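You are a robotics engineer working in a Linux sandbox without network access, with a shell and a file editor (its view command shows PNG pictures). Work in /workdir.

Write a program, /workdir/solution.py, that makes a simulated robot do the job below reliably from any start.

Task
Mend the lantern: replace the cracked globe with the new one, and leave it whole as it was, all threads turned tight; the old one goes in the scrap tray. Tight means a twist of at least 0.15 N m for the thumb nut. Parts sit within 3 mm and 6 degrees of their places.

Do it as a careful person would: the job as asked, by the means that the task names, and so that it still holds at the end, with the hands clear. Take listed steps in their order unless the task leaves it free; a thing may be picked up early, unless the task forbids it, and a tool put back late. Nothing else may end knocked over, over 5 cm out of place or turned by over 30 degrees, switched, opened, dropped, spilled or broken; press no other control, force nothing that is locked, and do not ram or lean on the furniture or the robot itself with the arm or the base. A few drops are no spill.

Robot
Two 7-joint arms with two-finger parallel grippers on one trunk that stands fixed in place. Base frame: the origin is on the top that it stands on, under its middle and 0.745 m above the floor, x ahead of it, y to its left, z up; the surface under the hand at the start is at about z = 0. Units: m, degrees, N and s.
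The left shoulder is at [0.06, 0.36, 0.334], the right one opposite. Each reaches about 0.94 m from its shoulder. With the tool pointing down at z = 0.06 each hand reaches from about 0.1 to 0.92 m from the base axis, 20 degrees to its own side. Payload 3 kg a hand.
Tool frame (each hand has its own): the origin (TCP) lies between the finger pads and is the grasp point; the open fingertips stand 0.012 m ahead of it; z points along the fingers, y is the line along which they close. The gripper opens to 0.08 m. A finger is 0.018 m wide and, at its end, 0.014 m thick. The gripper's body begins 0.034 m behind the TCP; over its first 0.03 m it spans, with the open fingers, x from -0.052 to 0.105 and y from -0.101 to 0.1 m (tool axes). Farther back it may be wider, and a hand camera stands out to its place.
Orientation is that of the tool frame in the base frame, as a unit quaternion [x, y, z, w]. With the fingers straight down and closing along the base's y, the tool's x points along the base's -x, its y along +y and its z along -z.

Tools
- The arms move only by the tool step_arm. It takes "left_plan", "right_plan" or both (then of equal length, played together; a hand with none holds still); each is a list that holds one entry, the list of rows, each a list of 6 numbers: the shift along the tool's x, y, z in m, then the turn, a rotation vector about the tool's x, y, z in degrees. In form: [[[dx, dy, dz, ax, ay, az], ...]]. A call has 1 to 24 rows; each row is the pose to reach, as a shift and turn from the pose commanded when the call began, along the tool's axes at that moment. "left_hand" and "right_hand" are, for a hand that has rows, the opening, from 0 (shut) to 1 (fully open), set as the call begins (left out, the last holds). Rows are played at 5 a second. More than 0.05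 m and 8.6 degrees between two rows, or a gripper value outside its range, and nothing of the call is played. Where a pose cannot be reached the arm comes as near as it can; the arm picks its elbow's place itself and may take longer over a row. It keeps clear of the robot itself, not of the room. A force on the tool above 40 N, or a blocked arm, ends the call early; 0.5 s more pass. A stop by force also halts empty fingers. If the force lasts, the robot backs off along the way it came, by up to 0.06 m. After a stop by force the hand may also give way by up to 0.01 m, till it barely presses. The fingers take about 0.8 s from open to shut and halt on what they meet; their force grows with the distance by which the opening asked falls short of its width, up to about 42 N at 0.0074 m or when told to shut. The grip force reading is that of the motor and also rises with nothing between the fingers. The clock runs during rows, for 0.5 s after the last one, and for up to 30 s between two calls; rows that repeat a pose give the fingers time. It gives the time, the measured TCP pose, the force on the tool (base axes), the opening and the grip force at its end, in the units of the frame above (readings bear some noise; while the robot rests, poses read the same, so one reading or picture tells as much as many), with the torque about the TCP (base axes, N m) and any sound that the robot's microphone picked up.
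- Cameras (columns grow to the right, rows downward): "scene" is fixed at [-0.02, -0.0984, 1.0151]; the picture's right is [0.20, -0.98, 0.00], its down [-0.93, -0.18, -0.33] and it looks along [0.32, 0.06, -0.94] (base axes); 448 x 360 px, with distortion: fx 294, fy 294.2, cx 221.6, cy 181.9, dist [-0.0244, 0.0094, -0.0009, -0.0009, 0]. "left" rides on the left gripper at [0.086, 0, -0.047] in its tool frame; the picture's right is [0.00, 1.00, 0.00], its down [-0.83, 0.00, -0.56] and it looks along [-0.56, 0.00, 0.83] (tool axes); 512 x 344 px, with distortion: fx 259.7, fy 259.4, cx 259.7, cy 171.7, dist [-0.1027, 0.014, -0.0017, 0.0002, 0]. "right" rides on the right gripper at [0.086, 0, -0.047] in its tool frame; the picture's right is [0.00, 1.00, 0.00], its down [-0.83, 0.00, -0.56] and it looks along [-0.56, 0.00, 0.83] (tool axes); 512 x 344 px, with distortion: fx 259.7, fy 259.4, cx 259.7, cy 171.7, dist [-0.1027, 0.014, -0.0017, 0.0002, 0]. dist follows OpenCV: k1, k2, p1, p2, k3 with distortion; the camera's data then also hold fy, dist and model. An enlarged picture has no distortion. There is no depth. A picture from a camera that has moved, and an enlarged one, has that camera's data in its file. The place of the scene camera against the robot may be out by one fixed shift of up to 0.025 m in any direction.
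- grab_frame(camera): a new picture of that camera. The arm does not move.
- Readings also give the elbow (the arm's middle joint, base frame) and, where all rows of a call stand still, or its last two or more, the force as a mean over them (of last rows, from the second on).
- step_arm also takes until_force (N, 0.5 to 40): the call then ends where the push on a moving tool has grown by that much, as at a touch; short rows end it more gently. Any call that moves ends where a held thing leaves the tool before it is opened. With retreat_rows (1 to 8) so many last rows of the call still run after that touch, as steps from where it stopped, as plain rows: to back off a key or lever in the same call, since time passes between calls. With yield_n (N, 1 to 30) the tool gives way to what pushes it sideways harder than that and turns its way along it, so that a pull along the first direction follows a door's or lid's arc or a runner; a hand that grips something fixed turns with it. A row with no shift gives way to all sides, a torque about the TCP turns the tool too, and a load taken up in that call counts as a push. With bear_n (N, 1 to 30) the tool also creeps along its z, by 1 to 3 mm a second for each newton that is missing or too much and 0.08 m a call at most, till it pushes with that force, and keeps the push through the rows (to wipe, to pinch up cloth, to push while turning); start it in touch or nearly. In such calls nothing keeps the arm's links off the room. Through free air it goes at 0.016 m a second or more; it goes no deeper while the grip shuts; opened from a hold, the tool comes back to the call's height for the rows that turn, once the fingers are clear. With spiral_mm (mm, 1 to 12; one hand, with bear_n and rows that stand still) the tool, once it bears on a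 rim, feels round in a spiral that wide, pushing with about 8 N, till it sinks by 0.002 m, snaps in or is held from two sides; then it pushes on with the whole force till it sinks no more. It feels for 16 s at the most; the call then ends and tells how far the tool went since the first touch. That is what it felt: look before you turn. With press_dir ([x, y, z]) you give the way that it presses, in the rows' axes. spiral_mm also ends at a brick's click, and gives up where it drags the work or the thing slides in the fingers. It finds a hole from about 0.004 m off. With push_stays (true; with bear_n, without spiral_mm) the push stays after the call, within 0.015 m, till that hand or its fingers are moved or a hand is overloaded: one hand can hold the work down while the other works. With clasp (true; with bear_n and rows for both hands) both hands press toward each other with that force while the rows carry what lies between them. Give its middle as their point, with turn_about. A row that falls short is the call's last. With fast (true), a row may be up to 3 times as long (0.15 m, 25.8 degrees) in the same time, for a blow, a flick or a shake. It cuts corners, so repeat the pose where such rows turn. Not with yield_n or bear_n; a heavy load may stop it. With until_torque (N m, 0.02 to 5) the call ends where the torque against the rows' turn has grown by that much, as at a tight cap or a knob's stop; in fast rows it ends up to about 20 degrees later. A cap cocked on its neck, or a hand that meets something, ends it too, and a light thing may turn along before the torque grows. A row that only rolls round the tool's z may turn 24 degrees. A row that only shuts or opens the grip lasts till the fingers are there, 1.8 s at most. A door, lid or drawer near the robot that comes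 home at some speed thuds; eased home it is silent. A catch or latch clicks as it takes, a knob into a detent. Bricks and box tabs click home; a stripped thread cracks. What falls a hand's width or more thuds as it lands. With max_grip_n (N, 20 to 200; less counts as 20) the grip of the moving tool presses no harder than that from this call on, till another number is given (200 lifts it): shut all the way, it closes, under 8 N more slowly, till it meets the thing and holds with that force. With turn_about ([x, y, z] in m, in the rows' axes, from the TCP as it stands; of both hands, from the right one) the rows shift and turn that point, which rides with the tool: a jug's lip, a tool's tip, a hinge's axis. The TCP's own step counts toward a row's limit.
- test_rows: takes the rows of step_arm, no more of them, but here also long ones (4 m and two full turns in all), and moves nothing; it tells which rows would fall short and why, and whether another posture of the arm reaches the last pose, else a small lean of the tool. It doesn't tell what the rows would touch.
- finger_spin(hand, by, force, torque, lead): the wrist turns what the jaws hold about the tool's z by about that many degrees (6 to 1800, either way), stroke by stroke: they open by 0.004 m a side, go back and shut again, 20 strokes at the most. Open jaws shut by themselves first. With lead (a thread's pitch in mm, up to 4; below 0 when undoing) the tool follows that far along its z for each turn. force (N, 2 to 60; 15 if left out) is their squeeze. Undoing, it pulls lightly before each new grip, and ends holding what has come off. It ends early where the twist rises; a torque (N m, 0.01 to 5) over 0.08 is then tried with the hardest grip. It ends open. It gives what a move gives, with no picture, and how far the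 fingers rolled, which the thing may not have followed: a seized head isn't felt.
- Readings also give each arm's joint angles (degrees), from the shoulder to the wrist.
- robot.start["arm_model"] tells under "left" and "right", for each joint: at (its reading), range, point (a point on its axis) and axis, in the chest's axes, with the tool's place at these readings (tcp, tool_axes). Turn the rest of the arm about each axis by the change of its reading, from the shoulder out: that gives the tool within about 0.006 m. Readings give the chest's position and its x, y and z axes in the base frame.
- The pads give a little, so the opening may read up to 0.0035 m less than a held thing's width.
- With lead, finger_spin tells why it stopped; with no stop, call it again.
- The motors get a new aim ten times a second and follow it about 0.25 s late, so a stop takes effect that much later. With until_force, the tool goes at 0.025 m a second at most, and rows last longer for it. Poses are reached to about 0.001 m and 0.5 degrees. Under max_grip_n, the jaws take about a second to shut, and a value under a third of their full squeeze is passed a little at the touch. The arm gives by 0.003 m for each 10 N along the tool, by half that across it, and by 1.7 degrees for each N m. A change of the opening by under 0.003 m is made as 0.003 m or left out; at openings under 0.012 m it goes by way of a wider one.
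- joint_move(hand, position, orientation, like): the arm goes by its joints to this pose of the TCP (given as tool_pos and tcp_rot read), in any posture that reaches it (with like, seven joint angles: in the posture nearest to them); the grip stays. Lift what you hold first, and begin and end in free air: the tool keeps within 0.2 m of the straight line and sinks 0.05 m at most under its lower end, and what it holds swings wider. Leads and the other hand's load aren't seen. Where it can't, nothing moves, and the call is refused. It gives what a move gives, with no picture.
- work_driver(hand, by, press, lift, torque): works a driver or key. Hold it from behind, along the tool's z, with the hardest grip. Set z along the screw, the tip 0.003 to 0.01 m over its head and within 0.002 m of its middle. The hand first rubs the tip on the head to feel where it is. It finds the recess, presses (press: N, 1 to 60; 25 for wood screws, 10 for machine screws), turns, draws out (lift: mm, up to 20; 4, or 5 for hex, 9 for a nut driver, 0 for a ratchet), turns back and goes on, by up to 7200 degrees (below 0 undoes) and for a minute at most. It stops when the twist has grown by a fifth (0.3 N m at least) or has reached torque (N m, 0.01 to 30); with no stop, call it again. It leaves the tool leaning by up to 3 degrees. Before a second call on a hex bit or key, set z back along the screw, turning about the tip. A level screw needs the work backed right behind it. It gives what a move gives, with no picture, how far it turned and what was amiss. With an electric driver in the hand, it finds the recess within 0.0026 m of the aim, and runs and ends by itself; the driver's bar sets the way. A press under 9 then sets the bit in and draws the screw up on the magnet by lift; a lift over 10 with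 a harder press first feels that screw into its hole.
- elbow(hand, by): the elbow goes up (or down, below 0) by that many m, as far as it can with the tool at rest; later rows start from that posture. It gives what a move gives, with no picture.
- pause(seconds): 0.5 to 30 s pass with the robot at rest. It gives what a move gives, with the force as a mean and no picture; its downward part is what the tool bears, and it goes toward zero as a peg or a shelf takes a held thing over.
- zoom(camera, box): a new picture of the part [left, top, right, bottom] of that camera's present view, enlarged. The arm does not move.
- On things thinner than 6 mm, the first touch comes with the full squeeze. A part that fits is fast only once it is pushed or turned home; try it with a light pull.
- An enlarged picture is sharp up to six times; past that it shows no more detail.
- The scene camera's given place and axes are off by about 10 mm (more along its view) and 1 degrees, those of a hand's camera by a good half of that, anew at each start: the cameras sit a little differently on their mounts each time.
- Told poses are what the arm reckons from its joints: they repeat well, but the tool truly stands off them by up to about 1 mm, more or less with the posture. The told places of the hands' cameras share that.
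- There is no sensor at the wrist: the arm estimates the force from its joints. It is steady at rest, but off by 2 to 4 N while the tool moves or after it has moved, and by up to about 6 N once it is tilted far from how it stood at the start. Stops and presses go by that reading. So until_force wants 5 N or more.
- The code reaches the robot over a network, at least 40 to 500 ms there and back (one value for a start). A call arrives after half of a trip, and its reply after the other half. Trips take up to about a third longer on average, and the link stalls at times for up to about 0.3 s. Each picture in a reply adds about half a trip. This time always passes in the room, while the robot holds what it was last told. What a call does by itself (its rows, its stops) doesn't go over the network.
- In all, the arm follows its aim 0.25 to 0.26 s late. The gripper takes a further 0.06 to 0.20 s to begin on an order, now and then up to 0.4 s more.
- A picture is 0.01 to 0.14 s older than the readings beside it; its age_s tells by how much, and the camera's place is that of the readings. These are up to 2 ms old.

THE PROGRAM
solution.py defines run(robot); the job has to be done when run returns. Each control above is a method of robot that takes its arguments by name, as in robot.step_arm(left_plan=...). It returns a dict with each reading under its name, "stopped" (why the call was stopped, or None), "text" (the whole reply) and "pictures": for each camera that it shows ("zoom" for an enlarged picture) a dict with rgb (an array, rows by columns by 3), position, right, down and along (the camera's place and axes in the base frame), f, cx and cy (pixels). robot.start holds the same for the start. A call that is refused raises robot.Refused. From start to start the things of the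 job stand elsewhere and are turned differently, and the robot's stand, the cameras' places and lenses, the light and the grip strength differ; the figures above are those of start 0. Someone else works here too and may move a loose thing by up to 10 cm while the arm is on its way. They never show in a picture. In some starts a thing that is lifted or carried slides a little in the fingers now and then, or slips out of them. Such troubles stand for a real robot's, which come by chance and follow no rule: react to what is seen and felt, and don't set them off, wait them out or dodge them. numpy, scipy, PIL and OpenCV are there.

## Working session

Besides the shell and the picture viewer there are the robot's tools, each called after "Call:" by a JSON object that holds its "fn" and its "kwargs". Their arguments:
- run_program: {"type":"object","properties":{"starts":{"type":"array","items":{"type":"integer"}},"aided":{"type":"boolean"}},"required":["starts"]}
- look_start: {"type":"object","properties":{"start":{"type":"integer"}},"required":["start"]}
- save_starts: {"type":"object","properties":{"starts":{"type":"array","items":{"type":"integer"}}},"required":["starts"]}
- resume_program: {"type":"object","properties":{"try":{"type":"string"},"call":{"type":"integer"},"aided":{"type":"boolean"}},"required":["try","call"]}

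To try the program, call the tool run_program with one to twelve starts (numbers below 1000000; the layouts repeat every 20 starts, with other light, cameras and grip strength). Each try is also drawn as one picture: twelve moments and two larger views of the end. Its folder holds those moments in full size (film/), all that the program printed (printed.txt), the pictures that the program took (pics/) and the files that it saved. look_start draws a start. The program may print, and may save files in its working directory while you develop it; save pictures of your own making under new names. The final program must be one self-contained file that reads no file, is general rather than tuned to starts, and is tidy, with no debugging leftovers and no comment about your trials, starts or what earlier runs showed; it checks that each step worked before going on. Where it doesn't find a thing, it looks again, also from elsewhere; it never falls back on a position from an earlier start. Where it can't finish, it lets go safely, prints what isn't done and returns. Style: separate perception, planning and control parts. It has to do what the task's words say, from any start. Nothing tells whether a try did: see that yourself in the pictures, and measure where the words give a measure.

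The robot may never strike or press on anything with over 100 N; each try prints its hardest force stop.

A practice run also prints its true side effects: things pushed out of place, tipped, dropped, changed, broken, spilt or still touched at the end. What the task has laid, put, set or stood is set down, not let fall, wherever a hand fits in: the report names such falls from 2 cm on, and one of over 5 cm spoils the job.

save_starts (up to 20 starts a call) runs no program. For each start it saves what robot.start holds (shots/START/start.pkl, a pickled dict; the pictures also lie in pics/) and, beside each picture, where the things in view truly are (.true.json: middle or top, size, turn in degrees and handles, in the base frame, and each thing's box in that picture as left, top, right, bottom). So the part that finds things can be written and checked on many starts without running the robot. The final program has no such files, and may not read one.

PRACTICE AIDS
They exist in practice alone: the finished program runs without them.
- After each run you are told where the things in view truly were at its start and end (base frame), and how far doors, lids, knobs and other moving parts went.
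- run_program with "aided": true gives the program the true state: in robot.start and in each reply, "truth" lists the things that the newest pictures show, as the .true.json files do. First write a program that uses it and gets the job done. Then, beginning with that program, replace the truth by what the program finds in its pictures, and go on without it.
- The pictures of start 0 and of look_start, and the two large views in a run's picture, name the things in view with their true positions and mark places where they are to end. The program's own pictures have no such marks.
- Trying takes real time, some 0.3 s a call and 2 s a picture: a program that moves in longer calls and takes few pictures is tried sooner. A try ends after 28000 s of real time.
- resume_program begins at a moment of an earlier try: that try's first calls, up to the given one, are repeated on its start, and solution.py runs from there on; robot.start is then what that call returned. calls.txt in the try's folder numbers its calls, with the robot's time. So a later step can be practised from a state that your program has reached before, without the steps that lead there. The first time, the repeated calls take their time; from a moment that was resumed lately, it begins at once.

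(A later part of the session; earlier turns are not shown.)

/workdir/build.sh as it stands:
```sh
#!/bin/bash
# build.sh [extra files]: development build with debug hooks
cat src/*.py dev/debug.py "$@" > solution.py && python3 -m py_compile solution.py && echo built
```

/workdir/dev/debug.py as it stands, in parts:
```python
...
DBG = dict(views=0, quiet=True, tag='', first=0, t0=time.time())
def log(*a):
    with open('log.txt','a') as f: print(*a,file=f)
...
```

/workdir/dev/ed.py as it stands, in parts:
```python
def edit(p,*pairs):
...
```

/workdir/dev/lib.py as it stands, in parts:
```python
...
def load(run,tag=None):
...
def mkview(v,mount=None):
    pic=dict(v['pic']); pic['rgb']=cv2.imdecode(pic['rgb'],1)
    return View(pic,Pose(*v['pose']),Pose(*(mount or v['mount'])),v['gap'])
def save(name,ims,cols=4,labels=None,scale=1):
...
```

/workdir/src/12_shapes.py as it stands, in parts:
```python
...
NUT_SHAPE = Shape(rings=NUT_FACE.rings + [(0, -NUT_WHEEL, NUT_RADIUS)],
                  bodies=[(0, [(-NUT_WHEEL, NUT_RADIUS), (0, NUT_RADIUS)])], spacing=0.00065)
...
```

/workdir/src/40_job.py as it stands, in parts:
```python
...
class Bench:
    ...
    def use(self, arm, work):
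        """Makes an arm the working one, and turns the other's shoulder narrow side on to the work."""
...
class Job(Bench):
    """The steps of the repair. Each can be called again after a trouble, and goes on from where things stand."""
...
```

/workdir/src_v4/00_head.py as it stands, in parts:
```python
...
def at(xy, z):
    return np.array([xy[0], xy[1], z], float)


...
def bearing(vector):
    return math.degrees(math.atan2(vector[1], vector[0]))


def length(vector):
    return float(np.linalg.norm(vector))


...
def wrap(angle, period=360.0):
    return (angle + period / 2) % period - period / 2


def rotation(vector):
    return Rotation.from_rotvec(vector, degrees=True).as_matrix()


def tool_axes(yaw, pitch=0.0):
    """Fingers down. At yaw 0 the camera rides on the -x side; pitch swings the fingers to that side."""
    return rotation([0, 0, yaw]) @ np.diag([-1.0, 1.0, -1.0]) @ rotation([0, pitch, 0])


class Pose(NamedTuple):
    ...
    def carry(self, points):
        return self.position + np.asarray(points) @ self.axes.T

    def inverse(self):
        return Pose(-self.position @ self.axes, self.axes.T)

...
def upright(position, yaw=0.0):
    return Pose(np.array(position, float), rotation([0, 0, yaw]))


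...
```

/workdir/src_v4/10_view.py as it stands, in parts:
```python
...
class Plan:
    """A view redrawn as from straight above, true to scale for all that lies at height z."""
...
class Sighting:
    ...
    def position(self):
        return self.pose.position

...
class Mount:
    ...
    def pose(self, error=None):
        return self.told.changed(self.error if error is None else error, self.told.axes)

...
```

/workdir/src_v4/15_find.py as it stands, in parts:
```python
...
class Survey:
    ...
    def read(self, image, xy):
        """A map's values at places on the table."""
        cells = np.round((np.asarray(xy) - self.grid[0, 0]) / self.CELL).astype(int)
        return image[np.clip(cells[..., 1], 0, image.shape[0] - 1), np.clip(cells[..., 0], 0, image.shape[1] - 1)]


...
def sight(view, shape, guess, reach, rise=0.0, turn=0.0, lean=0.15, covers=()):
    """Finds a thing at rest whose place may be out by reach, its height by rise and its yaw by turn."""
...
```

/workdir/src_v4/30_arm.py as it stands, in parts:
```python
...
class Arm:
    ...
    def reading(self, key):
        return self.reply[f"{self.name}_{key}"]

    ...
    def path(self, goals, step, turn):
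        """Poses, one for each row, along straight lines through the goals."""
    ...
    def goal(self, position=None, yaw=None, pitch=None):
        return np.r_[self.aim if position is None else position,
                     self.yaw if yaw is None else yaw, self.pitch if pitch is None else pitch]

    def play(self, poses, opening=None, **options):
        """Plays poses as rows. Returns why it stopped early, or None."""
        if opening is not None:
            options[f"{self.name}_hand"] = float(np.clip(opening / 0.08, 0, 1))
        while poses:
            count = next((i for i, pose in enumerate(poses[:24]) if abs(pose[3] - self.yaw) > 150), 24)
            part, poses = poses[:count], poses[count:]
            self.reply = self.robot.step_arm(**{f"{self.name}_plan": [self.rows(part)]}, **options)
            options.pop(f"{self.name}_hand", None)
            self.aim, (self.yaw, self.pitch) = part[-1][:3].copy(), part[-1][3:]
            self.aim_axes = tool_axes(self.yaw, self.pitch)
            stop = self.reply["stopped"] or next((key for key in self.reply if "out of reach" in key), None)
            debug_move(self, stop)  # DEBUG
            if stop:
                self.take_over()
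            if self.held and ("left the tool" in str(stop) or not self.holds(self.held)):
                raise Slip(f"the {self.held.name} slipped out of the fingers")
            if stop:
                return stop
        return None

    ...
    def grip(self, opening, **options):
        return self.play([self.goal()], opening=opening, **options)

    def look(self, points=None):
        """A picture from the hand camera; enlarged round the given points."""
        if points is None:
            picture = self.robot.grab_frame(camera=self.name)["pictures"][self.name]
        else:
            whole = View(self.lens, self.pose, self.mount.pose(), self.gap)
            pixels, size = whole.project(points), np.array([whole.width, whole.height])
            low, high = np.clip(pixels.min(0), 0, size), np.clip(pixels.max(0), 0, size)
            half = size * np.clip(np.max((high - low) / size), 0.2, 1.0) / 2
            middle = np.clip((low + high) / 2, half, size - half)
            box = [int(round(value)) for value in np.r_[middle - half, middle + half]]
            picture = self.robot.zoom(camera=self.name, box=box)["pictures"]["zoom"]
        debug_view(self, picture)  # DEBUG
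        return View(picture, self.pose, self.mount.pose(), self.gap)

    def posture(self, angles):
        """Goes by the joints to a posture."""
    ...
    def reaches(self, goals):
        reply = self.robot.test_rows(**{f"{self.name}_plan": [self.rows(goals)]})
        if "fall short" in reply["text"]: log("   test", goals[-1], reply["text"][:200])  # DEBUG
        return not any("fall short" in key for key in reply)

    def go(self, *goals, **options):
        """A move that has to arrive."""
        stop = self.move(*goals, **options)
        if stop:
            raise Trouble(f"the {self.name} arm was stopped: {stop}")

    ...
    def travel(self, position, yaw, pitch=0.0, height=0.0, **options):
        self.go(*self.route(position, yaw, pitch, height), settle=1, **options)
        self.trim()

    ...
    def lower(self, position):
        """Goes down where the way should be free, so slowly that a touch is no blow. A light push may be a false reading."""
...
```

```bash
cd /workdir && cat src/15_find.py
```

```text
def ramp(values, zero, one):
    return np.clip((values - zero) / (one - zero), 0, 1)


def table_colour(views):
    """The colour of the table's wood, which fills most of what a camera sees near the robot."""
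    plans = [Plan(view, view.origin, 0.0, 0.2, 0.005) for view in views]
    logs = np.log(np.concatenate([plan.rgb[plan.seen] for plan in plans]) + 6)
    warmth = logs[:, 0] - logs[:, 2]
    return np.median(logs[warmth > np.median(warmth)], 0)


def materials(rgb, wood):
    """For each pixel, from 0 to 1, how much it looks like each material. Colours count against the wood's."""
    logs = np.log(cv2.GaussianBlur(rgb, (0, 0), 0.8) + 6) - wood.astype(np.float32)
    warm, green, light = logs[..., 0] - logs[..., 2], logs[..., 1] - logs[..., 0], logs.mean(-1)
    paint = ramp(green, 0.27, 0.38)
    grey, dark = ramp(warm, -0.2, -0.31) * (1 - paint), ramp(light, -0.35, -0.6)
    return {"paint": paint, "brass": ramp(warm, 0.25, 0.5), "grey": grey, "black": grey * dark, "white": grey * (1 - dark),
            "floor": ramp(warm, -0.34, -0.26) * ramp(warm, 0.3, 0.2) * ramp(light, -0.95, -0.75) * (1 - paint)}


class Survey:
    """What several views from above show of the table, on one grid."""

    CELL = 0.004

    def __init__(self, views, wood):
        self.views, self.materials = views, [materials(view.rgb, wood) for view in views]
        self.grid = np.stack(np.meshgrid(np.arange(-0.05, 0.7, self.CELL), np.arange(-0.72, 0.72, self.CELL)), -1)

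    def layers(self, material, z):
        """For each view: the material that lies behind each cell at height z, and whether the cell is in view."""
        points = np.dstack([self.grid, np.full(self.grid.shape[:2], z)])
        for view, found in zip(self.views, self.materials):
            pixels = view.project(points)
            seen = view.holds(pixels).astype(np.float32)
            yield view.sample(pixels, found[material]) * seen, seen

    def share(self, material, z, outer, inner=0.0):
        """The material's share of a disc or ring round each cell, as a mean over the views."""
        steps = np.arange(-round(outer / self.CELL), round(outer / self.CELL) + 1) * self.CELL
        distance = np.hypot(steps[:, None], steps[None, :])
        kernel = ((distance <= outer) & (distance >= inner)).astype(np.float32)
        amount, seen = map(sum, zip(*self.layers(material, z)))
        return cv2.filter2D(amount, -1, kernel) / np.maximum(cv2.filter2D(seen, -1, kernel), kernel.sum())

    def best(self, score, least, apart=0.06, count=3):
        rows, columns = np.nonzero((score >= ndimage.maximum_filter(score, int(2 * apart / self.CELL))) & (score > least))
        order = np.argsort(-score[rows, columns])[:count]
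        debug_scores(score[rows, columns][order])  # DEBUG
        return [self.grid[rows[i], columns[i]] for i in order]

    def nearest(self, xy):
        return min(self.views, key=lambda view: length(view.origin[:2] - xy))

    def lanterns(self):
        """Likely places of the lantern, the best first: a green disc with bare table round it."""
        return self.best(self.share("paint", 0.04, TANK_RADIUS) * self.share("floor", 0.04, 0.095, 0.07), 0.1)

    def white_globes(self):
        """Likely places of an upright white globe: a white column with a round rim on top."""
        white = np.minimum(self.share("white", 0.07, GLOBE_RADIUS), self.share("white", 0.035, GLOBE_RADIUS))
        found = []
        for xy in self.best(white * self.share("floor", 0.05, 0.06, 0.042), 0.2, 0.035, 60):
            top = at(xy, GLOBE_HEIGHT)
            plan = Plan(self.nearest(xy), xy, GLOBE_HEIGHT, 0.055, 0.001)
            rim = [np.minimum(plan.ring_score(k * GLOBE_RADIUS), plan.ring_score(k * GLOBE_BORE)) for k in (0.96, 1, 1.04)]
            found += plan.peaks(np.max(rim, 0) * (np.linalg.norm(plan.points - top, axis=-1) < 0.02))
        debug_scores(sorted(score for score, _ in found)[::-1][:4] + [len(found)])  # DEBUG
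        return [point[:2] for score, point in sorted(found, key=lambda item: -item[0]) if score > 0.65]

    def scrap_tray(self):
        """The black tray's middle and the bearing of its long side, or None."""
        amount, seen = map(sum, zip(*self.layers("black", SCRAP_RIM * 0.7)))
        black = (amount > 0.5 * np.maximum(seen, 1)).astype(np.uint8)
        black = cv2.morphologyEx(black, cv2.MORPH_OPEN, np.ones((3, 3), np.uint8))
        found = []
        for outline in cv2.findContours(black, cv2.RETR_EXTERNAL, cv2.CHAIN_APPROX_SIMPLE)[0]:
            middle, sides, angle = cv2.minAreaRect(outline)
            misfit = np.abs(np.sort(sides)[::-1] * self.CELL - SCRAP_SIZE).max()
            if misfit < 0.03 and cv2.contourArea(cv2.convexHull(outline)) > 0.75 * sides[0] * sides[1]:
                found.append((misfit, self.grid[0, 0] + self.CELL * np.array(middle), angle + 90 * (sides[1] > sides[0])))
        return min(found, key=lambda item: item[0])[1:] if found else None

    def blobs(self, material, z, radius):
        """Likely places of a small thing of one material."""
        return self.best(self.share(material, z, radius) * (1 - self.share(material, z, 3.2 * radius, 2.4 * radius)), 0.3, 0.03, 6)

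    def stand_room(self):
        """For each cell, how far off the foot of the leaflet's stand is: the white that covers the far table."""
        votes = np.zeros(self.grid.shape[:2])
        for amount, seen in self.layers("white", 0.0):
            white = cv2.morphologyEx((amount > 0.6).astype(np.uint8), cv2.MORPH_OPEN, np.ones((2, 2), np.uint8))
            covered = np.zeros_like(white)
            for outline in cv2.findContours(white, cv2.RETR_EXTERNAL, cv2.CHAIN_APPROX_SIMPLE)[0]:
                if cv2.contourArea(outline) * self.CELL ** 2 > 0.0015 and self.grid[0, outline[..., 0].max(), 0] > 0.55:
                    cv2.fillConvexPoly(covered, cv2.convexHull(outline), 1)
            votes += np.where(covered, 1, -seen)
        return self.CELL * ndimage.distance_transform_edt(votes <= 0)

    def even_room(self):
        """For each cell, how far the bare and even surface reaches round it."""
        points = np.dstack([self.grid, np.zeros(self.grid.shape[:2])])
        even, nearness = np.zeros(points.shape[:2], bool), np.full(points.shape[:2], np.inf)
        for view, found in zip(self.views, self.materials):
            pixels, distance = view.project(points), np.linalg.norm(points - view.origin, axis=-1)
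            better = view.holds(pixels) & (distance < nearness)
            bare = (view.sample(pixels, unevenness(view)) < 1) & (view.sample(pixels, found["floor"]) > 0.5)
            even[better], nearness[better] = bare[better], distance[better]
        return self.CELL * ndimage.distance_transform_edt(even)

    def read(self, image, xy):
        """A map's values at places on the table."""
        cells = np.round((np.asarray(xy) - self.grid[0, 0]) / self.CELL).astype(int)
        return image[np.clip(cells[..., 1], 0, image.shape[0] - 1), np.clip(cells[..., 0], 0, image.shape[1] - 1)]


def unevenness(view):
    """Above 1 at the edges of things on the table, below 1 for wood grain and soft shadows."""
    millimetre = 0.001 / view.pixel_size(view.origin + view.axes[:, 2] * view.origin[2])
    light = np.log(view.rgb.mean(-1) + 6)
    return np.abs(cv2.GaussianBlur(light, (0, 0), 2.7 * millimetre) - cv2.GaussianBlur(light, (0, 0), 8 * millimetre)) / 0.04


def share_of(view, wood, material, centre, radius):
    """A material's share of what the view shows of a level disc; None where it shows less than half of it."""
    plan = Plan(view, centre, centre[2], radius, 0.002)
    disc = np.linalg.norm(plan.points - centre, axis=-1) <= radius
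    seen = disc & plan.seen
    return float(materials(plan.rgb, wood)[material][seen].mean()) if seen.sum() > 0.5 * disc.sum() else None


def sight(view, shape, guess, reach, rise=0.0, turn=0.0, lean=0.15, covers=()):
    """Finds a thing at rest whose place may be out by reach, its height by rise and its yaw by turn."""
    spread = (0.003, 0.003, max(rise, 0.0004), lean, lean, 3.0 if turn else 0.0)
    found = []
    for share in (0, 0.4, 1):
        sighting = Sighting(view, shape, guess, spread, covers=covers)
        if share:
            sighting.home_in(share * reach, share * rise, share * turn)
        found.append(sighting.fit())
        if sighting.support > 0.85:
            break
    return max(found, key=lambda sighting: sighting.support)


def sight_held(view, part):
    """Finds a part between the fingers; it may have slid, turned, and swung about the line along which they close."""
    spin = 0 if part.kind.round else 1
    spread, steps = (0.002, 0.0005, 0.003, 0.3, 3.0, 3.0 * spin), (0.001, 1, 0.0007, 1, 1.5, 1.5)
    found = []
    for searches in ([], [(0, 0, 0.014, 0, 0, 24 * spin)], [(0.006, 0, 0.01, 0, 12, 0), (0.002, 0, 0.002, 0, 0, 12 * spin)]):
        sighting = Sighting(view, part.shape, view.carrier @ part.in_hand, spread, view.carrier.axes)
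        for reach in searches:
            sighting.search(reach, steps)
        found.append((sighting.fit().support - 0.03 * len(searches), sighting))
    return max(found, key=lambda item: item[0])[1]
```

```bash
cd /workdir && n=0; for d in runs/0{19,22,24,27,28,38,39,40,41,42}_*; do n=$((n+1)); s=$(grep -h "slipped" $d/printed.txt | sed 's/Trouble: the //; s/ slipped out of the fingers//' | tr '\n' ','); [ -n "$s" ] && echo "$d $s $(tail -1 $d/printed.txt | cut -c1-30) $(grep -h 'left the tool' $d/log.txt 2>/dev/null | grep '~' | cut -c1-45 | tr '\n' ' ')"; done; echo $n runs; cat src/20_plan.py
```

```text
runs/019_start100 new globe, The lantern is mended.   ~[641.8] l [0.334  0.1431 0.1769] yaw 60 er 
runs/024_start105 thumb nut, Not done: put on the hood; scr   ~[477.2] l [ 0.4618 -0.2723  0.1006] yaw -9 
runs/024_start132 hood, The lantern is mended.   ~[564.8] l [ 0.194  -0.1012  0.2012] yaw -2 
runs/027_start131 cracked globe,hood, The lantern is mended.   ~[519.2] l [0.2644 0.0806 0.226 ] yaw -118    ~[632.2] l [ 0.4294 -0.2884  0.0633] yaw -1 
runs/039_start303 new globe, The lantern is mended. 
runs/039_start304 thumb nut, The lantern is mended. 
runs/039_start307 thumb nut, The lantern is mended. 
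runs/039_start308 cracked globe, Not done: put the cracked glob 
runs/039_start312 cracked globe, The lantern is mended. 
runs/040_start408 thumb nut, The lantern is mended. 
runs/040_start411 hood, The lantern is mended. 
runs/040_start417 thumb nut, The lantern is mended. 
runs/042_start406 thumb nut, Not done: screw on the first n   ~[842.2] l [0.4461 0.4158 0.1439] yaw -30 e 
69 runs


# ======================================================================================
# Planning
# ======================================================================================

CLEAR = 0.2                             # TCP height at which empty fingers pass over the lantern
NEAR_REACH, FAR_REACH = 0.29, 0.83      # from an arm's shoulder, with the fingers down
WRIST_RANGE, WRIST_LENGTH = (-205.0, 115.0), 0.21
SHOULDER_ROOM = 0.21                    # a low hand keeps this far from the other arm's shoulder
PARKING = (0.12, 0.6), (-0.42, 0.42)    # the x and y between which parts are set down
LEAN = 15.0                             # of a hand that has no room upright

# Points of the hand's body, on two levels, and of a fingertip, in the tool's frame.
HAND_POINTS = np.array([[x, y, z] for x in np.arange(-0.05, 0.116, 0.015) for y in np.linspace(-0.1, 0.1, 15)
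                        for z in (-PALM, -PALM - 0.08) if x < 0.045 or abs(y) < 0.045])
FINGER_POINTS = np.array([[x, y, FINGERTIP] for x in (-0.01, 0.01) for y in (0, 0.017)])


class Obstacle(NamedTuple):
    xy: np.ndarray
    radius: float
    top: float


def reach_margin(arm, places):
    """How far inside the arm's reach the worst of the places lies."""
    distances = [length(np.asarray(xy)[:2] - arm.shoulder) for xy in places]
    return min(min(distances) - NEAR_REACH, FAR_REACH - max(distances))


def crampedness(arm, xy):
    """By how much a place is too near to the ends of the arm's reach, or to the other arm's shoulder, for comfort."""
    return max(0.04 - reach_margin(arm, [xy]), 0) + max(0.25 - length(xy - arm.other_shoulder), 0)


def within_reach(arm, position):
    """The nearest position that the arm reaches."""
    far = FAR_REACH - 0.3 * max(position[2] - 0.2, 0)
    distance = np.clip(length(position[:2] - arm.shoulder), NEAR_REACH + 0.01, far)
    return at(arm.shoulder + distance * heading(arm.azimuth(position)), position[2])


def wrist_angle(arm, xy, yaw):
    return arm.side * (yaw - arm.azimuth(xy))


def usable_yaws(arm, xy, yaw=0.0, period=30.0, swing=10.0):
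    """The yaws, a period apart, that the wrist can take at xy with swing to spare, the easiest first."""
    low, high = WRIST_RANGE
    yaws = yaw + period * np.arange(-round(720 / period), round(720 / period) + 1)
    yaws = [one for one in yaws if low + swing < wrist_angle(arm, xy, one) < high - swing]
    return sorted(yaws, key=lambda one: abs(wrist_angle(arm, xy, one) - (low + high) / 2))


def nearest_yaw(arm, xy, yaw=0.0, period=30.0):
    return min(usable_yaws(arm, xy, yaw, period), key=lambda one: abs(one - arm.yaw))


def viewpoint(arm, point, yaw, above, back=0.02):
    """A TCP position above a point, set back so that the fingers do not hide it."""
    return within_reach(arm, point + UP * above - back * tool_axes(yaw)[:, 0])


def half_stroke(rise):
    """How far to either side fingers on a nut can swing before they meet the hood's dome."""
    return float(np.clip(33 + 3500 * rise, 33, 48))


def pitch_in_hand(part):
    """The tool's pitch at which a held part is upright."""
    axis = part.in_hand.axes[:, 2]
    return math.degrees(math.atan2(axis[0], -axis[2]))


def yaw_in_hand(part):
    """The yaw of a held part, less that of the tool."""
    return bearing(tool_axes(0, pitch_in_hand(part)) @ part.in_hand.axes[:, 0])


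def askew(part):
    """Whether a part sits too crookedly in the fingers to be fitted."""
    return abs(pitch_in_hand(part)) > 10 or (not part.kind.round and abs(wrap(yaw_in_hand(part) + 90, 180)) > 40)


def carrying_pose(part, position, yaw):
    """The tool's (position, yaw, pitch) that holds a part upright with its top at a position."""
    pitch = pitch_in_hand(part)
    return position - tool_axes(yaw, pitch) @ part.in_hand.position, yaw, pitch


def grip_position(kind, top, pitch=0.0):
    """Where the TCP takes a part; leaning fingers reach lower with one corner."""
    return top + UP * (kind.grip + 0.009 * abs(math.radians(pitch)))


def hand_points(position, yaw, pitch=0.0, opening=0.08):
    finger = FINGER_POINTS + [0, opening / 2, 0]
    return Pose(position, tool_axes(yaw, pitch)).carry(np.concatenate([HAND_POINTS, finger, finger * [1, -1, 1]]))


class Table:
    """Room on the table, as a survey shows it."""

    def __init__(self, survey):
        self.survey, self.even, self.stand = survey, survey.even_room(), survey.stand_room()

    def stand_gap(self, points):
        """How far some points stay from the leaflet's stand."""
        points = points[points[:, 2] < STAND_TOP + 0.01]
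        return self.survey.read(self.stand, points[:, :2] - points[:, 2:] * [STAND_LEAN, 0]).min(initial=1.0)

    def clearance(self, points, obstacles):
        gaps = [np.linalg.norm(points[points[:, 2] < one.top + 0.005, :2] - one.xy, axis=1).min(initial=1.0) - one.radius
                for one in obstacles]
        return min(gaps + [self.stand_gap(points) - 0.01])

    def grips(self, arm, kind, top, yaws, pitch, obstacles):
        """Those of the yaws that leave the hand room round a part, as (cost, yaw), the best first."""
        found = []
        for yaw in yaws:
            points = hand_points(grip_position(kind, top, pitch), yaw, pitch, kind.opening)
            room = self.clearance(points, obstacles)
            low = points[(points[:, 2] < SCRAP_RIM) & (np.linalg.norm(points - top, axis=1) > 0.03)]
            rim_room = self.survey.read(self.even, low[:, :2]).min(initial=0.01)
            if room > 0.004:
                wrist = top - WRIST_LENGTH * tool_axes(yaw, pitch)[:, 2]
                cost = 5 * max(0.04 - room, 0) + 15 * (0.01 - rim_room) + 10 * max(0.02 - reach_margin(arm, [wrist]), 0)
                found.append((cost + abs(wrist_angle(arm, top, yaw) + 45) / 1500, yaw))
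        return sorted(found)

    def hemmed_in(self, arm, xy, home):
        """The share of the table round xy from which a part that strayed there would be hard for both arms to take."""
        points = np.concatenate([circle(at(xy, 0), radius)[:, :2] for radius in (0.04, 0.07, 0.1)])
        own, other, trunk, lantern = (np.linalg.norm(points - one, axis=1) for one in (arm.shoulder, arm.other_shoulder, 0, home))
        reached = sum((near > NEAR_REACH) & (near < FAR_REACH) & (far > SHOULDER_ROOM) for near, far in ((own, other), (other, own)))
        free = (trunk > PARKING[0][0]) & (lantern > 2 * TANK_RADIUS) & (self.survey.read(self.stand, points) > 0.045)
        return 1 - np.mean(free & (reached > 0))

    def resting_spots(self, arms, kind, pitch, home, obstacles):
        """Bare places in reach of the arms where the first can set a part down, as (xy, yaw), the best first."""
        grid = self.survey.grid[::4, ::4].reshape(-1, 2)
        low, high = np.transpose(PARKING)
        places, spots = [], []
        for xy in grid[np.all((grid > low) & (grid < high), 1)]:
            margin = min(reach_margin(arm, [xy]) for arm in arms)
            room = min([self.survey.read(self.even, xy)] + [length(xy - one.xy) - one.radius for one in obstacles])
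            room -= max(kind.radius, kind.opening / 2)
            if min(margin - 0.02, room - 0.005, self.survey.read(self.stand, xy) - 0.06) > 0:
                way = self.stand_gap(np.linspace(at(home, CLEAR), at(xy, CLEAR), 12))
                cost = 0.3 * length(xy - home) + 4 * max(0.03 - room, 0) + 5 * max(0.14 - way, 0)
                cost += 3 * max(crampedness(arm, xy) for arm in arms) + 1.5 * self.hemmed_in(arms[0], xy, home)
                places.append((cost, xy))
        for cost, xy in sorted(places, key=lambda place: place[0])[:80]:
            yaws = usable_yaws(arms[0], xy, swing=30)
            spots += [(cost + more, xy, yaw) for more, yaw in self.grips(arms[0], kind, at(xy, kind.height), yaws, pitch, obstacles)[:1]]
        return [spot[1:] for spot in sorted(spots, key=lambda spot: spot[0])]
```

```bash
cd /workdir && python3 - <<'EOF'
exec(open('/workdir/dev/lib.py').read())
vs={v['n']:v for v in load('042_start406')}
save('my/t40.png',[mkview(vs[n]).rgb for n in (114,115,120,126)],cols=2,labels=[114,115,120,126])
EOF
cat dev/embed.py; grep -n "84[0-9]\.[0-9] s\|85[0-9]\.[0-9] s" runs/042_start406/calls.txt
```

```text
# embed.py RUN STEP -> dev/state.py ; prints the call to resume from
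import sys,pickle,base64,zlib
run,name=sys.argv[1:3]
st=pickle.load(open(f'runs/{run}/cp_{name}.pkl','rb'))
calls=[l.split() for l in open(f'runs/{run}/calls.txt') if l[0].isdigit()]
print('resume',run,[c[0] for c in calls if c[3] in('step_arm','joint_move','pause') and float(c[1])<=st['clock']+0.051][-1])
open('dev/state.py','w').write(f"\nimport base64,zlib\nSTATE=pickle.loads(zlib.decompress(base64.b64decode({base64.b64encode(zlib.compress(pickle.dumps(st)))!r})))\n"+'''
_run=run
def run(robot):
    robot.start['pictures']={n:robot.grab_frame(camera=n)['pictures'][n] for n in('left','right')}
    _run(robot)
def resumed(robot):
    st=STATE; job=Job(robot); DBG['first']=st['index']
    for a,d in zip(job.arms,st['arms']):
        for k in('aim','aim_axes','yaw','pitch','wood'): setattr(a,k,d[k])
        a.mount=Mount(Pose(*d['told'])); a.mount.error,a.mount.proven=d['error'],d['proven']
        a.held=None if d['held'] is None else job.parts[d['held']]
    job.arm=job.arms[st['arm']]; job.lantern.parts=[]; job.lantern.pose=Pose(*st['lantern']); job.scrap=st['scrap']; job.idle_turn=st.get('idle_turn',56)
    for p,d in zip(job.parts,st['parts']):
        p.rise,p.yaw,p.pose,p.in_hand=d['rise'],d['yaw'],d['pose'] and Pose(*d['pose']),d['in_hand'] and Pose(*d['in_hand'])
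        if d['on']: job.lantern.parts.append(p)
    t=object.__new__(Table); t.survey=Survey([],None); t.even,t.stand=st['even']*0.002,st['stand']*0.002; job.table=t
    for a in job.arms: a.table=t
    return job
''')
485:485 840.7 s step_arm
486:486 842.2 s step_arm
487:487 843.9 s step_arm
488:488 845.2 s step_arm
489:489 845.4 s test_rows
490:490 846.7 s step_arm
491:491 847.1 s zoom
492:492 849.9 s step_arm
493:493 850.1 s grab_frame
494:494 852.3 s step_arm
495:495 852.5 s grab_frame
496:496 854.7 s step_arm
497:497 854.9 s grab_frame
498:498 855.4 s test_rows
499:499 859.6 s step_arm
500:500 859.9 s zoom
```

View /workdir/my/t40.png

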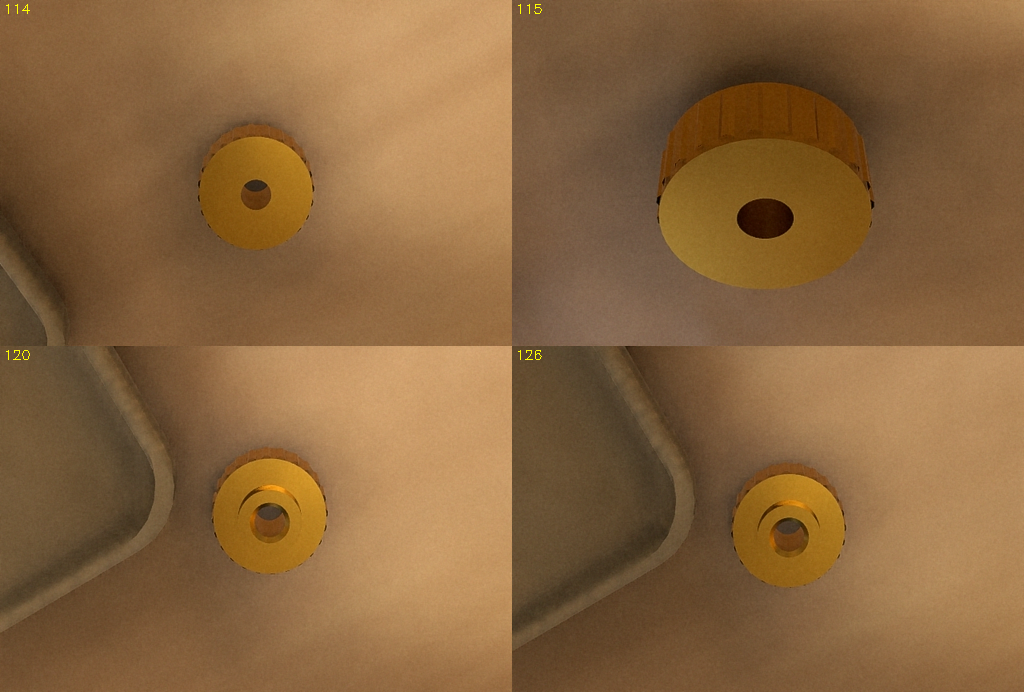

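```bash
cd /workdir; cat > dev/t41.py <<'EOF'
# postures for a hand-over
exec(open('/workdir/dev/lib.py').read())
st=pickle.load(open('shots/0/start.pkl','rb'))
for n in ('left','right'): print(n,st['arm_model'][n]['range'])
def fk(name,q,pts=False):
    m=st['arm_model'][name]; p,A=np.array(m['tcp']),np.array(m['tool_axes']); P=[]
    for j in reversed(range(7)):
        T=rotation(np.array(m['axis'][j])*(q[j]-m['at'][j])); o=np.array(m['point'][j])
        p,A=o+T@(p-o),T@A; P=[o]+[o+T@(x-o) for x in P]
    c=np.array(st['chest position'])
    return (p+c,A,[x+c for x in P]) if pts else (p+c,A)
print(fk('left',[5,-30,0,125,0,115,0])); print(fk('right',[5,-30,0,125,0,115,0]))
R=np.array(st['arm_model']['left']['range'])
for roll,X in (('cam up',[0,0,1]),('cam fwd',[1,0,0]),('cam back',[-1,0,0])):
  for M in ([0.42,0.05,0.45],[0.48,0.05,0.48]):
    z=np.array([0,-1,0.]); x=np.array(X,float); A=np.c_[x,np.cross(z,x),z]
    q0=np.array([10,-10,0,110,0,90,-45.])
    def res(q):
        p,B=fk('left',q); return np.r_[(p-M)*1000,Rotation.from_matrix(A.T@B).as_rotvec(degrees=True)*5,0.02*(q-q0)]
    best=min((least_squares(res,np.clip(q0+np.r_[0,0,0,0,s,0,t],R[:,0]+9,R[:,1]-9),bounds=(R[:,0]+8,R[:,1]-8)) for s in(-60,60) for t in (-90,0,90)),key=lambda r:r.cost)
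    print(roll,M,np.round(best.x,1),round(best.cost,1),[np.round(v,2) for v in fk('left',best.x,1)[2][3:]],np.round(fk('right',best.x)[1],2).tolist())
EOF
python3 dev/t41.py
```

```text
left [[-164.0, 164.0], [-99.0, 99.0], [-164.0, 164.0], [6.0, 174.0], [-164.0, 164.0], [-33.0, 179.0], [-209.0, 119.0]]
right [[-164.0, 164.0], [-99.0, 99.0], [-164.0, 164.0], [6.0, 174.0], [-164.0, 164.0], [-33.0, 179.0], [-209.0, 119.0]]
(array([0.335 , 0.336 , 0.4744]), array([[-0.8627,  0.0871, -0.4982],
       [ 0.0755,  0.9962,  0.0435],
       [ 0.5001, -0.0001, -0.8659]]))
(array([ 0.335 , -0.336 ,  0.4744]), array([[-0.8626, -0.0871, -0.4984],
       [-0.0754,  0.9962, -0.0435],
       [ 0.5003,  0.    , -0.8658]]))
cam up [0.42, 0.05, 0.45] [ 23.6 -24.2  -3.5 149.3 100.9  72.6  53. ] 4.4 [array([0.01, 0.39, 0.66]), array([0.35, 0.26, 0.5 ]), array([0.35, 0.26, 0.5 ]), array([0.42, 0.15, 0.45])] [[-0.0, 1.0, -0.0], [-0.0, 0.0, 1.0], [1.0, 0.0, 0.0]]
cam up [0.48, 0.05, 0.48] [ 20.1 -16.2  -3.2 138.   98.4  75.1  56.9] 4.2 [array([0.05, 0.37, 0.66]), array([0.41, 0.26, 0.53]), array([0.41, 0.26, 0.53]), array([0.48, 0.15, 0.48])] [[-0.0, 1.0, -0.0], [-0.0, 0.0, 1.0], [1.0, 0.0, 0.0]]
cam fwd [0.42, 0.05, 0.45] [ 109.8  -91.   -80.4  155.   -36.6    7.  -134.8] 8.3 [array([0.24, 0.63, 0.34]), array([0.36, 0.26, 0.39]), array([0.36, 0.26, 0.39]), array([0.42, 0.15, 0.45])] [[1.0, -0.0, 0.0], [-0.0, -0.0, 1.0], [-0.0, -1.0, -0.0]]
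cam fwd [0.48, 0.05, 0.48] [ 114.9  -91.   -76.2  144.1  -29.4   13.6 -139.1] 8.0 [array([0.27, 0.61, 0.35]), array([0.41, 0.26, 0.42]), array([0.41, 0.26, 0.42]), array([0.48, 0.15, 0.48])] [[1.0, -0.0, 0.0], [-0.0, -0.0, 1.0], [-0.0, -1.0, -0.0]]
cam back [0.42, 0.05, 0.45] [ 20.9 -24.2  -1.2 149.3 101.3  73.6 -36.8] 2.5 [array([0.01, 0.38, 0.66]), array([0.35, 0.26, 0.5 ]), array([0.35, 0.26, 0.5 ]), array([0.42, 0.15, 0.45])] [[-1.0, -0.0, -0.0], [-0.0, -0.0, 1.0], [-0.0, 1.0, 0.0]]
cam back [0.48, 0.05, 0.48] [ 18.6 -16.2  -1.9 138.   98.6  75.5 -33. ] 2.2 [array([0.05, 0.37, 0.66]), array([0.41, 0.26, 0.53]), array([0.41, 0.26, 0.53]), array([0.48, 0.15, 0.48])] [[-1.0, -0.0, -0.0], [-0.0, 0.0, 1.0], [-0.0, 1.0, -0.0]]
```

```bash
cd /workdir && cat dev/e13.py | head -20; cat > dev/e14.py <<'EOF'

def run(robot):
    job=Job(robot); DBG['quiet']=False
    job.use(job.arms[0],[0.3,0.0])
    for giver,taker in (job.arms,job.arms[::-1]):
        giver.grip(0.024); taker.grip(0.036)
        giver.posture([21,-20,-3,143,100,74,-35])
        log('giver',giver.pose, giver.reading('joint angles'))
        taker.posture([33,-20,-3,143,92,74,55])
        log('taker',taker.pose, taker.yaw,taker.pitch, taker.reading('joint angles'))
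        robot.grab_frame(camera='scene')
        P=giver.pose; z=P.axes[:,2]
        yaw=taker.yaw+wrap(bearing(z)-taker.yaw); 
        log('want',z,tool_axes(yaw,90)[:,2],yaw)
        try:
            taker.travel(P.position+z*0.06,yaw,90)
            taker.look()
            log('reach',taker.reaches([taker.goal(P.position+z*0.0155)]))
            taker.lower(P.position+z*0.0155)
            taker.look(); robot.grab_frame(camera='scene')
            taker.grip(0.024)
            log('there',P.inverse().carry(taker.pose.position),taker.gap,taker.reply['text'][:300])
        except Trouble as t: log('T',t)
        taker.go(taker.goal(P.position+z*0.12))
        taker.posture([5, -30, 0, 125, 0, 115, 0]); giver.posture([5, -30, 0, 125, 0, 115, 0])
EOF
./build.sh dev/e14.py
```

```text
DBG["alarms"]=[10,0,10,0]
built
```

Call:
{"fn": "run_program", "kwargs": {"starts": [6], "aided": true}}

```text
start 6: the program crashed; ended at 11 s after 7 calls; force stops 0; side effects: none; picture: runs/043_start6/film.png
truly, at the start (base frame, m): lantern base middle [0.31, -0.005, 0.071], turned -47.0 degrees; new globe middle [0.225, 0.221, 0.042], turned 135.0 degrees; lantern hood middle [0.31, -0.005, 0.143], turned -47.0 degrees; thumb nut middle [0.278, 0.03, 0.139], turned -47.0 degrees; thumb nut middle [0.343, -0.04, 0.139], turned -47.0 degrees; cracked globe middle [0.31, -0.005, 0.09], turned -47.0 degrees; scrap tray top [0.336, -0.206, 0.004], turned -99.0 degrees; leaflet middle [0.575, 0.03, 0.133], turned -90.0 degrees; folded red shorts middle [0.846, 0.357, 0.024], turned 91.0 degrees; folded grey shorts middle [0.853, 0.371, 0.008], turned 89.0 degrees; parts tray middle [0.327, 0.242, 0.008], turned -90.0 degrees; scrap tray middle [0.336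, -0.206, 0.015], turned -99.0 degrees
truly, at the end (base frame, m): lantern base middle [0.31, -0.005, 0.071], turned -47.0 degrees; new globe middle [0.225, 0.221, 0.042], turned 135.0 degrees; lantern hood middle [0.31, -0.005, 0.143], turned -47.0 degrees; thumb nut middle [0.278, 0.03, 0.139], turned -47.0 degrees; thumb nut middle [0.343, -0.04, 0.139], turned -47.0 degrees; cracked globe middle [0.31, -0.005, 0.09], turned -47.0 degrees; scrap tray top [0.336, -0.206, 0.004], turned -99.0 degrees
Traceback (most recent call last):
  File "solution.py", line 1800, in run
    giver.grip(0.024); taker.grip(0.036)
                       ~~~~~~~~~~^^^^^^^
  File "solution.py", line 910, in grip
    return self.play([self.goal()], opening=opening, **options)
           ~~~~~~~~~^^^^^^^^^^^^^^^^^^^^^^^^^^^^^^^^^^^^^^^^^^^
  File "solution.py", line 884, in play
    self.reply = self.robot.step_arm(**{f"{self.name}_plan": [self.rows(part)]}, **options)
                 ~~~~~~~~~~~~~~~~~~~^^^^^^^^^^^^^^^^^^^^^^^^^^^^^^^^^^^^^^^^^^^^^^^^^^^^^^^
Refused: row 1 steps farther than a row can; nothing moved
```

```bash
cd /workdir && python3 - <<'EOF'
from dev.ed import edit
edit('src/30_arm.py',
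('''    def look(self, points=None):''','''    def release(self, opening):
        """Opens the fingers, however the tool is turned."""
        self.held = None
        self.reply = self.robot.step_arm(**{f"{self.name}_plan": [[[0.0] * 6]], f"{self.name}_hand": opening / 0.08})

    def look(self, points=None):'''))
edit('dev/e14.py',("giver.grip(0.024); taker.grip(0.036)","giver.release(0.024); taker.release(0.036)"))
EOF
./build.sh dev/e14.py
```

```text
built
```

Call:
{"fn": "run_program", "kwargs": {"starts": [6], "aided": true}}

```text
start 6: the program ran to its end; ended at 63 s after 35 calls; force stops 0; side effects: none; picture: runs/044_start6/film.png
truly, at the start (base frame, m): lantern base middle [0.31, -0.005, 0.071], turned -47.0 degrees; new globe middle [0.225, 0.221, 0.042], turned 135.0 degrees; lantern hood middle [0.31, -0.005, 0.143], turned -47.0 degrees; thumb nut middle [0.278, 0.03, 0.139], turned -47.0 degrees; thumb nut middle [0.343, -0.04, 0.139], turned -47.0 degrees; cracked globe middle [0.31, -0.005, 0.09], turned -47.0 degrees; scrap tray top [0.336, -0.206, 0.004], turned -99.0 degrees; leaflet middle [0.575, 0.03, 0.133], turned -90.0 degrees; folded red shorts middle [0.846, 0.357, 0.024], turned 91.0 degrees; folded grey shorts middle [0.853, 0.371, 0.008], turned 89.0 degrees; parts tray middle [0.327, 0.242, 0.008], turned -90.0 degrees; scrap tray middle [0.336, -0.206, 0.015], turned -99.0 degrees
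truly, at the end (base frame, m): lantern base middle [0.31, -0.005, 0.071], turned -47.0 degrees; new globe middle [0.225, 0.221, 0.042], turned 135.0 degrees; lantern hood middle [0.31, -0.005, 0.143], turned -47.0 degrees; thumb nut middle [0.278, 0.03, 0.139], turned -47.0 degrees; thumb nut middle [0.343, -0.04, 0.139], turned -47.0 degrees; cracked globe middle [0.31, -0.005, 0.09], turned -47.0 degrees; scrap tray top [0.336, -0.206, 0.004], turned -99.0 degrees
```

```bash
cd /workdir && cat runs/044_start6/log.txt | cut -c1-330
```

```text
  ~[1.2] l [0.5904 0.2594 0.3904] yaw -0 err [-0.7  0.2  0.4] F [0.6, -0.8, -0.4] Tz 0.09 gap 0.0799 q7 10.4  
  ~[2.5] r [ 0.607  -0.2931  0.3904] yaw -0 err [-0.4 -0.4  0.4] F [-0.1, 0.2, 0.4] Tz -0.07 gap 0.0799 q7 7.0  
  ~[6.7] r [ 0.3668 -0.8087  0.3332] yaw -0 err [-240.6 -516.   -56.8] F [0.8, 1.4, -0.3] Tz 0.1 gap 0.0799 q7 -45.1  
  ~[8.7] l [0.3346 0.3362 0.4749] yaw -0 err [-256.5   77.    84.9] F [0.5, -1.6, 0.5] Tz -0.05 gap 0.0799 q7 -0.7  
  ~[15.4] l [0.4553 0.0511 0.4709] yaw -5 err [ 120.7 -285.1   -4. ] F [0.6, -0.2, 0.9] Tz 0.0 gap 0.0245 q7 -34.9  
giver Pose(position=array([0.4553, 0.0511, 0.4709]), axes=array([[-1.    ,  0.0043,  0.0071],
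       [-0.0071, -0.0085, -0.9999],
       [-0.0042, -1.    ,  0.0085]])) [19.9, -19.9, -2.0, 142.9, 100.1, 74.5, -34.9]
  ~[19.4] r [0.3694 0.0196 0.4501] yaw -9 err [  2.6 828.3 116.9] F [-0.6, -1.0, 0.5] Tz 0.0 gap 0.036 q7 54.9  
taker Pose(position=array([0.3694, 0.0196, 0.4501]), axes=array([[-0.07  ,  0.9617, -0.2651],
       [ 0.0921,  0.2708,  0.9582],
       [ 0.9933,  0.0427, -0.1076]])) -74.27298003641313 83.35421251359755 [32.7, -20.2, -2.6, 143.1, 92.0, 73.8, 54.9]
want [ 0.0071 -0.9999  0.0085] [-0.0071  1.     -0.    ] -89.59582429533278
  ~[21.5] r [ 0.4558 -0.0091  0.4718] yaw -90 err [ 0.1 -0.2  0.4] F [-2.7, -0.9, -0.5] Tz -0.13 gap 0.036 q7 55.1  
reach True
  ~[26.8] r [0.455  0.0357 0.4706] yaw -90 err [-0.4  0.1 -0.4] F [0.3, -1.3, -0.1] Tz 0.04 gap 0.036 q7 53.3  
  ~[29.0] r [0.4551 0.0356 0.4706] yaw -90 err [-0.  -0.1 -0.1] F [0.3, -1.4, -0.1] Tz 0.05 gap 0.024 q7 53.3  
there [0.0003 0.0004 0.0155] 0.024 clock: 29.0
left_tool_pos: [0.4553, 0.0514, 0.4709]
left_tcp_rot: [0.001, -0.705, 0.71, -0.005]
left_ft_force: [0.5, 0.2, 0.6]
left_ft_torque: [0.06, 0.1, 0.0]
left_finger_gap: 0.0245
left_grasp_force: 0.2
left_joint angles: [19.9, -20.0, -2.0, 142.9, 100.1, 74.5, -34.8]
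left_elbow: [0.032, 0.3731, 
  ~[30.4] r [ 0.4564 -0.0689  0.4719] yaw -90 err [ 0.3 -0.  -0. ] F [-1.9, -0.9, -0.8] Tz -0.03 gap 0.024 q7 55.9  
  ~[33.6] r [ 0.3347 -0.3362  0.4749] yaw -90 err [-121.4 -267.3    3. ] F [-1.2, 1.4, -0.2] Tz 0.07 gap 0.024 q7 0.0  
  ~[36.9] l [0.3346 0.3359 0.4747] yaw -153 err [-120.7  284.8    3.8] F [0.9, -2.2, 0.8] Tz -0.03 gap 0.0245 q7 0.0  
  ~[42.6] r [ 0.4557 -0.0517  0.4703] yaw 5 err [121.  284.5  -4.6] F [-2.3, -0.9, 0.0] Tz -0.19 gap 0.024 q7 -35.1  
giver Pose(position=array([ 0.4557, -0.0517,  0.4703]), axes=array([[-0.9999, -0.0085,  0.0141],
       [ 0.0142, -0.007 ,  0.9999],
       [-0.0084,  0.9999,  0.0071]])) [19.2, -20.1, -1.3, 143.1, 100.4, 74.3, -35.1]
  ~[45.7] l [ 0.3697 -0.02    0.4506] yaw -5 err [  35.1 -355.9  -24.1] F [-1.2, 0.4, 1.0] Tz 0.26 gap 0.0355 q7 55.2  
taker Pose(position=array([ 0.3697, -0.02  ,  0.4506]), axes=array([[-0.0651, -0.9611, -0.2684],
       [-0.0918,  0.2736, -0.9575],
       [ 0.9936, -0.0377, -0.106 ]])) 74.1116997963017 83.53886696573034 [32.4, -20.0, -2.4, 142.9, 92.0, 74.1, 55.2]
want [0.0141 0.9999 0.0071] [-0.0141 -0.9999 -0.    ] 89.19190028842422
  ~[47.9] l [0.4573 0.0085 0.4704] yaw 89 err [ 0.8  0.2 -0.3] F [-0.8, -0.6, 0.3] Tz 0.14 gap 0.0355 q7 54.7  
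reach True
  ~[53.1] l [ 0.4558 -0.0364  0.471 ] yaw 89 err [-0.1 -0.2  0.6] F [0.9, 1.2, -0.5] Tz -0.08 gap 0.0355 q7 53.5  
  ~[55.3] l [ 0.4558 -0.0364  0.471 ] yaw 89 err [-0.  -0.1  0.2] F [0.9, 1.2, -0.6] Tz -0.06 gap 0.0235 q7 53.5  
there [0.0001 0.0006 0.0153] 0.0235 clock: 55.3
left_tool_pos: [0.4558, -0.0364, 0.471]
left_tcp_rot: [-0.498, 0.502, -0.498, -0.502]
left_ft_force: [0.9, 1.2, -0.6]
left_ft_torque: [0.02, 0.07, -0.06]
left_finger_gap: 0.0235
left_grasp_force: 0.0
left_joint angles: [32.0, -13.0, -1.9, 135.6, 106.8, 65.1, 53.5]
left_elbow: [0.0691, 0.
  ~[56.6] l [0.4563 0.0684 0.4709] yaw 89 err [-1.1  0.1 -0.3] F [0.6, 0.2, -0.2] Tz 0.03 gap 0.0235 q7 55.9  
  ~[59.9] l [0.3347 0.3361 0.4748] yaw 89 err [-122.7  267.8    3.6] F [0.1, -1.8, 1.8] Tz -0.08 gap 0.0235 q7 0.1  
  ~[63.2] r [ 0.3351 -0.3366  0.4748] yaw 129 err [-120.6 -284.9    4.5] F [-0.5, 1.3, 0.4] Tz 0.14 gap 0.024 q7 -0.1  
```

```bash
cd /workdir; cat > dev/t42.py <<'EOF'
# edge strength on a loose nut's face: upright against upturned
exec(open('/workdir/dev/lib.py').read())
def rough(view,top):
    plan=Plan(view,top,top[2],0.014,0.00025)
    r=np.linalg.norm(plan.points-top,axis=-1); ring=(r>0.0048)&(r<0.0105)&plan.seen
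    light=np.log(plan.rgb+12)
    d=np.abs(cv2.GaussianBlur(light,(0,0),1.5)-cv2.GaussianBlur(light,(0,0),3.0))[...,:2].mean(-1)
    e=np.linalg.norm(plan.edges,axis=-1)
    ring2=(r>0.0055)&(r<0.0098)&plan.seen
    return np.percentile(e[ring],95),np.percentile(d[ring2],95),plan.rgb
out=[]
for d in sorted(glob.glob('runs/02[247]*')+glob.glob('runs/038*')+glob.glob('runs/04[12]*')):
    run=os.path.basename(d)
    if not os.path.exists(d+'/views.pkl'): continue
    for v in load(run,'part'):
        p=v['pose'][0]
        if p[2]<0.18: continue
        for o in v['truth'] or []:
            if o['name']=='thumb nut' and o['centre'][2]<0.02 and length(p[:2]-o['centre'][:2])<0.03:
                w=mkview(v); s=sight(w,NUT_SHAPE,upright(at(o['centre'],0.014)),0.005,0.004)
                a,b,im=rough(w,s.position); out.append((o['tilt'],a,b,run,v['n'],s.support,s.position[2],im))
for t in (0,180):
    x=np.array([[o[1],o[2],o[6]] for o in out if abs(o[0]-t)<10]); print(t,len(x),np.percentile(x,[0,50,90,100],axis=0).T)
w=sorted([o for o in out if o[0]<10],key=lambda o:-o[2])[:6]+[o for o in out if o[0]>170][:2]
save('my/t42.png',[o[-1] for o in w],cols=4,labels=['%.2f %.3f'%o[1:3] for o in w],scale=2.5)
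EOF
python3 dev/t42.py
```

```text
0 70 [[0.0056 0.2737 0.557  0.6871]
 [0.0012 0.0038 0.0083 0.0098]
 [0.013  0.014  0.0176 0.0182]]
180 5 [[0.9423 0.9481 0.9595 0.9635]
 [0.0573 0.0586 0.0617 0.0627]
 [0.0094 0.0094 0.0096 0.0096]]
```

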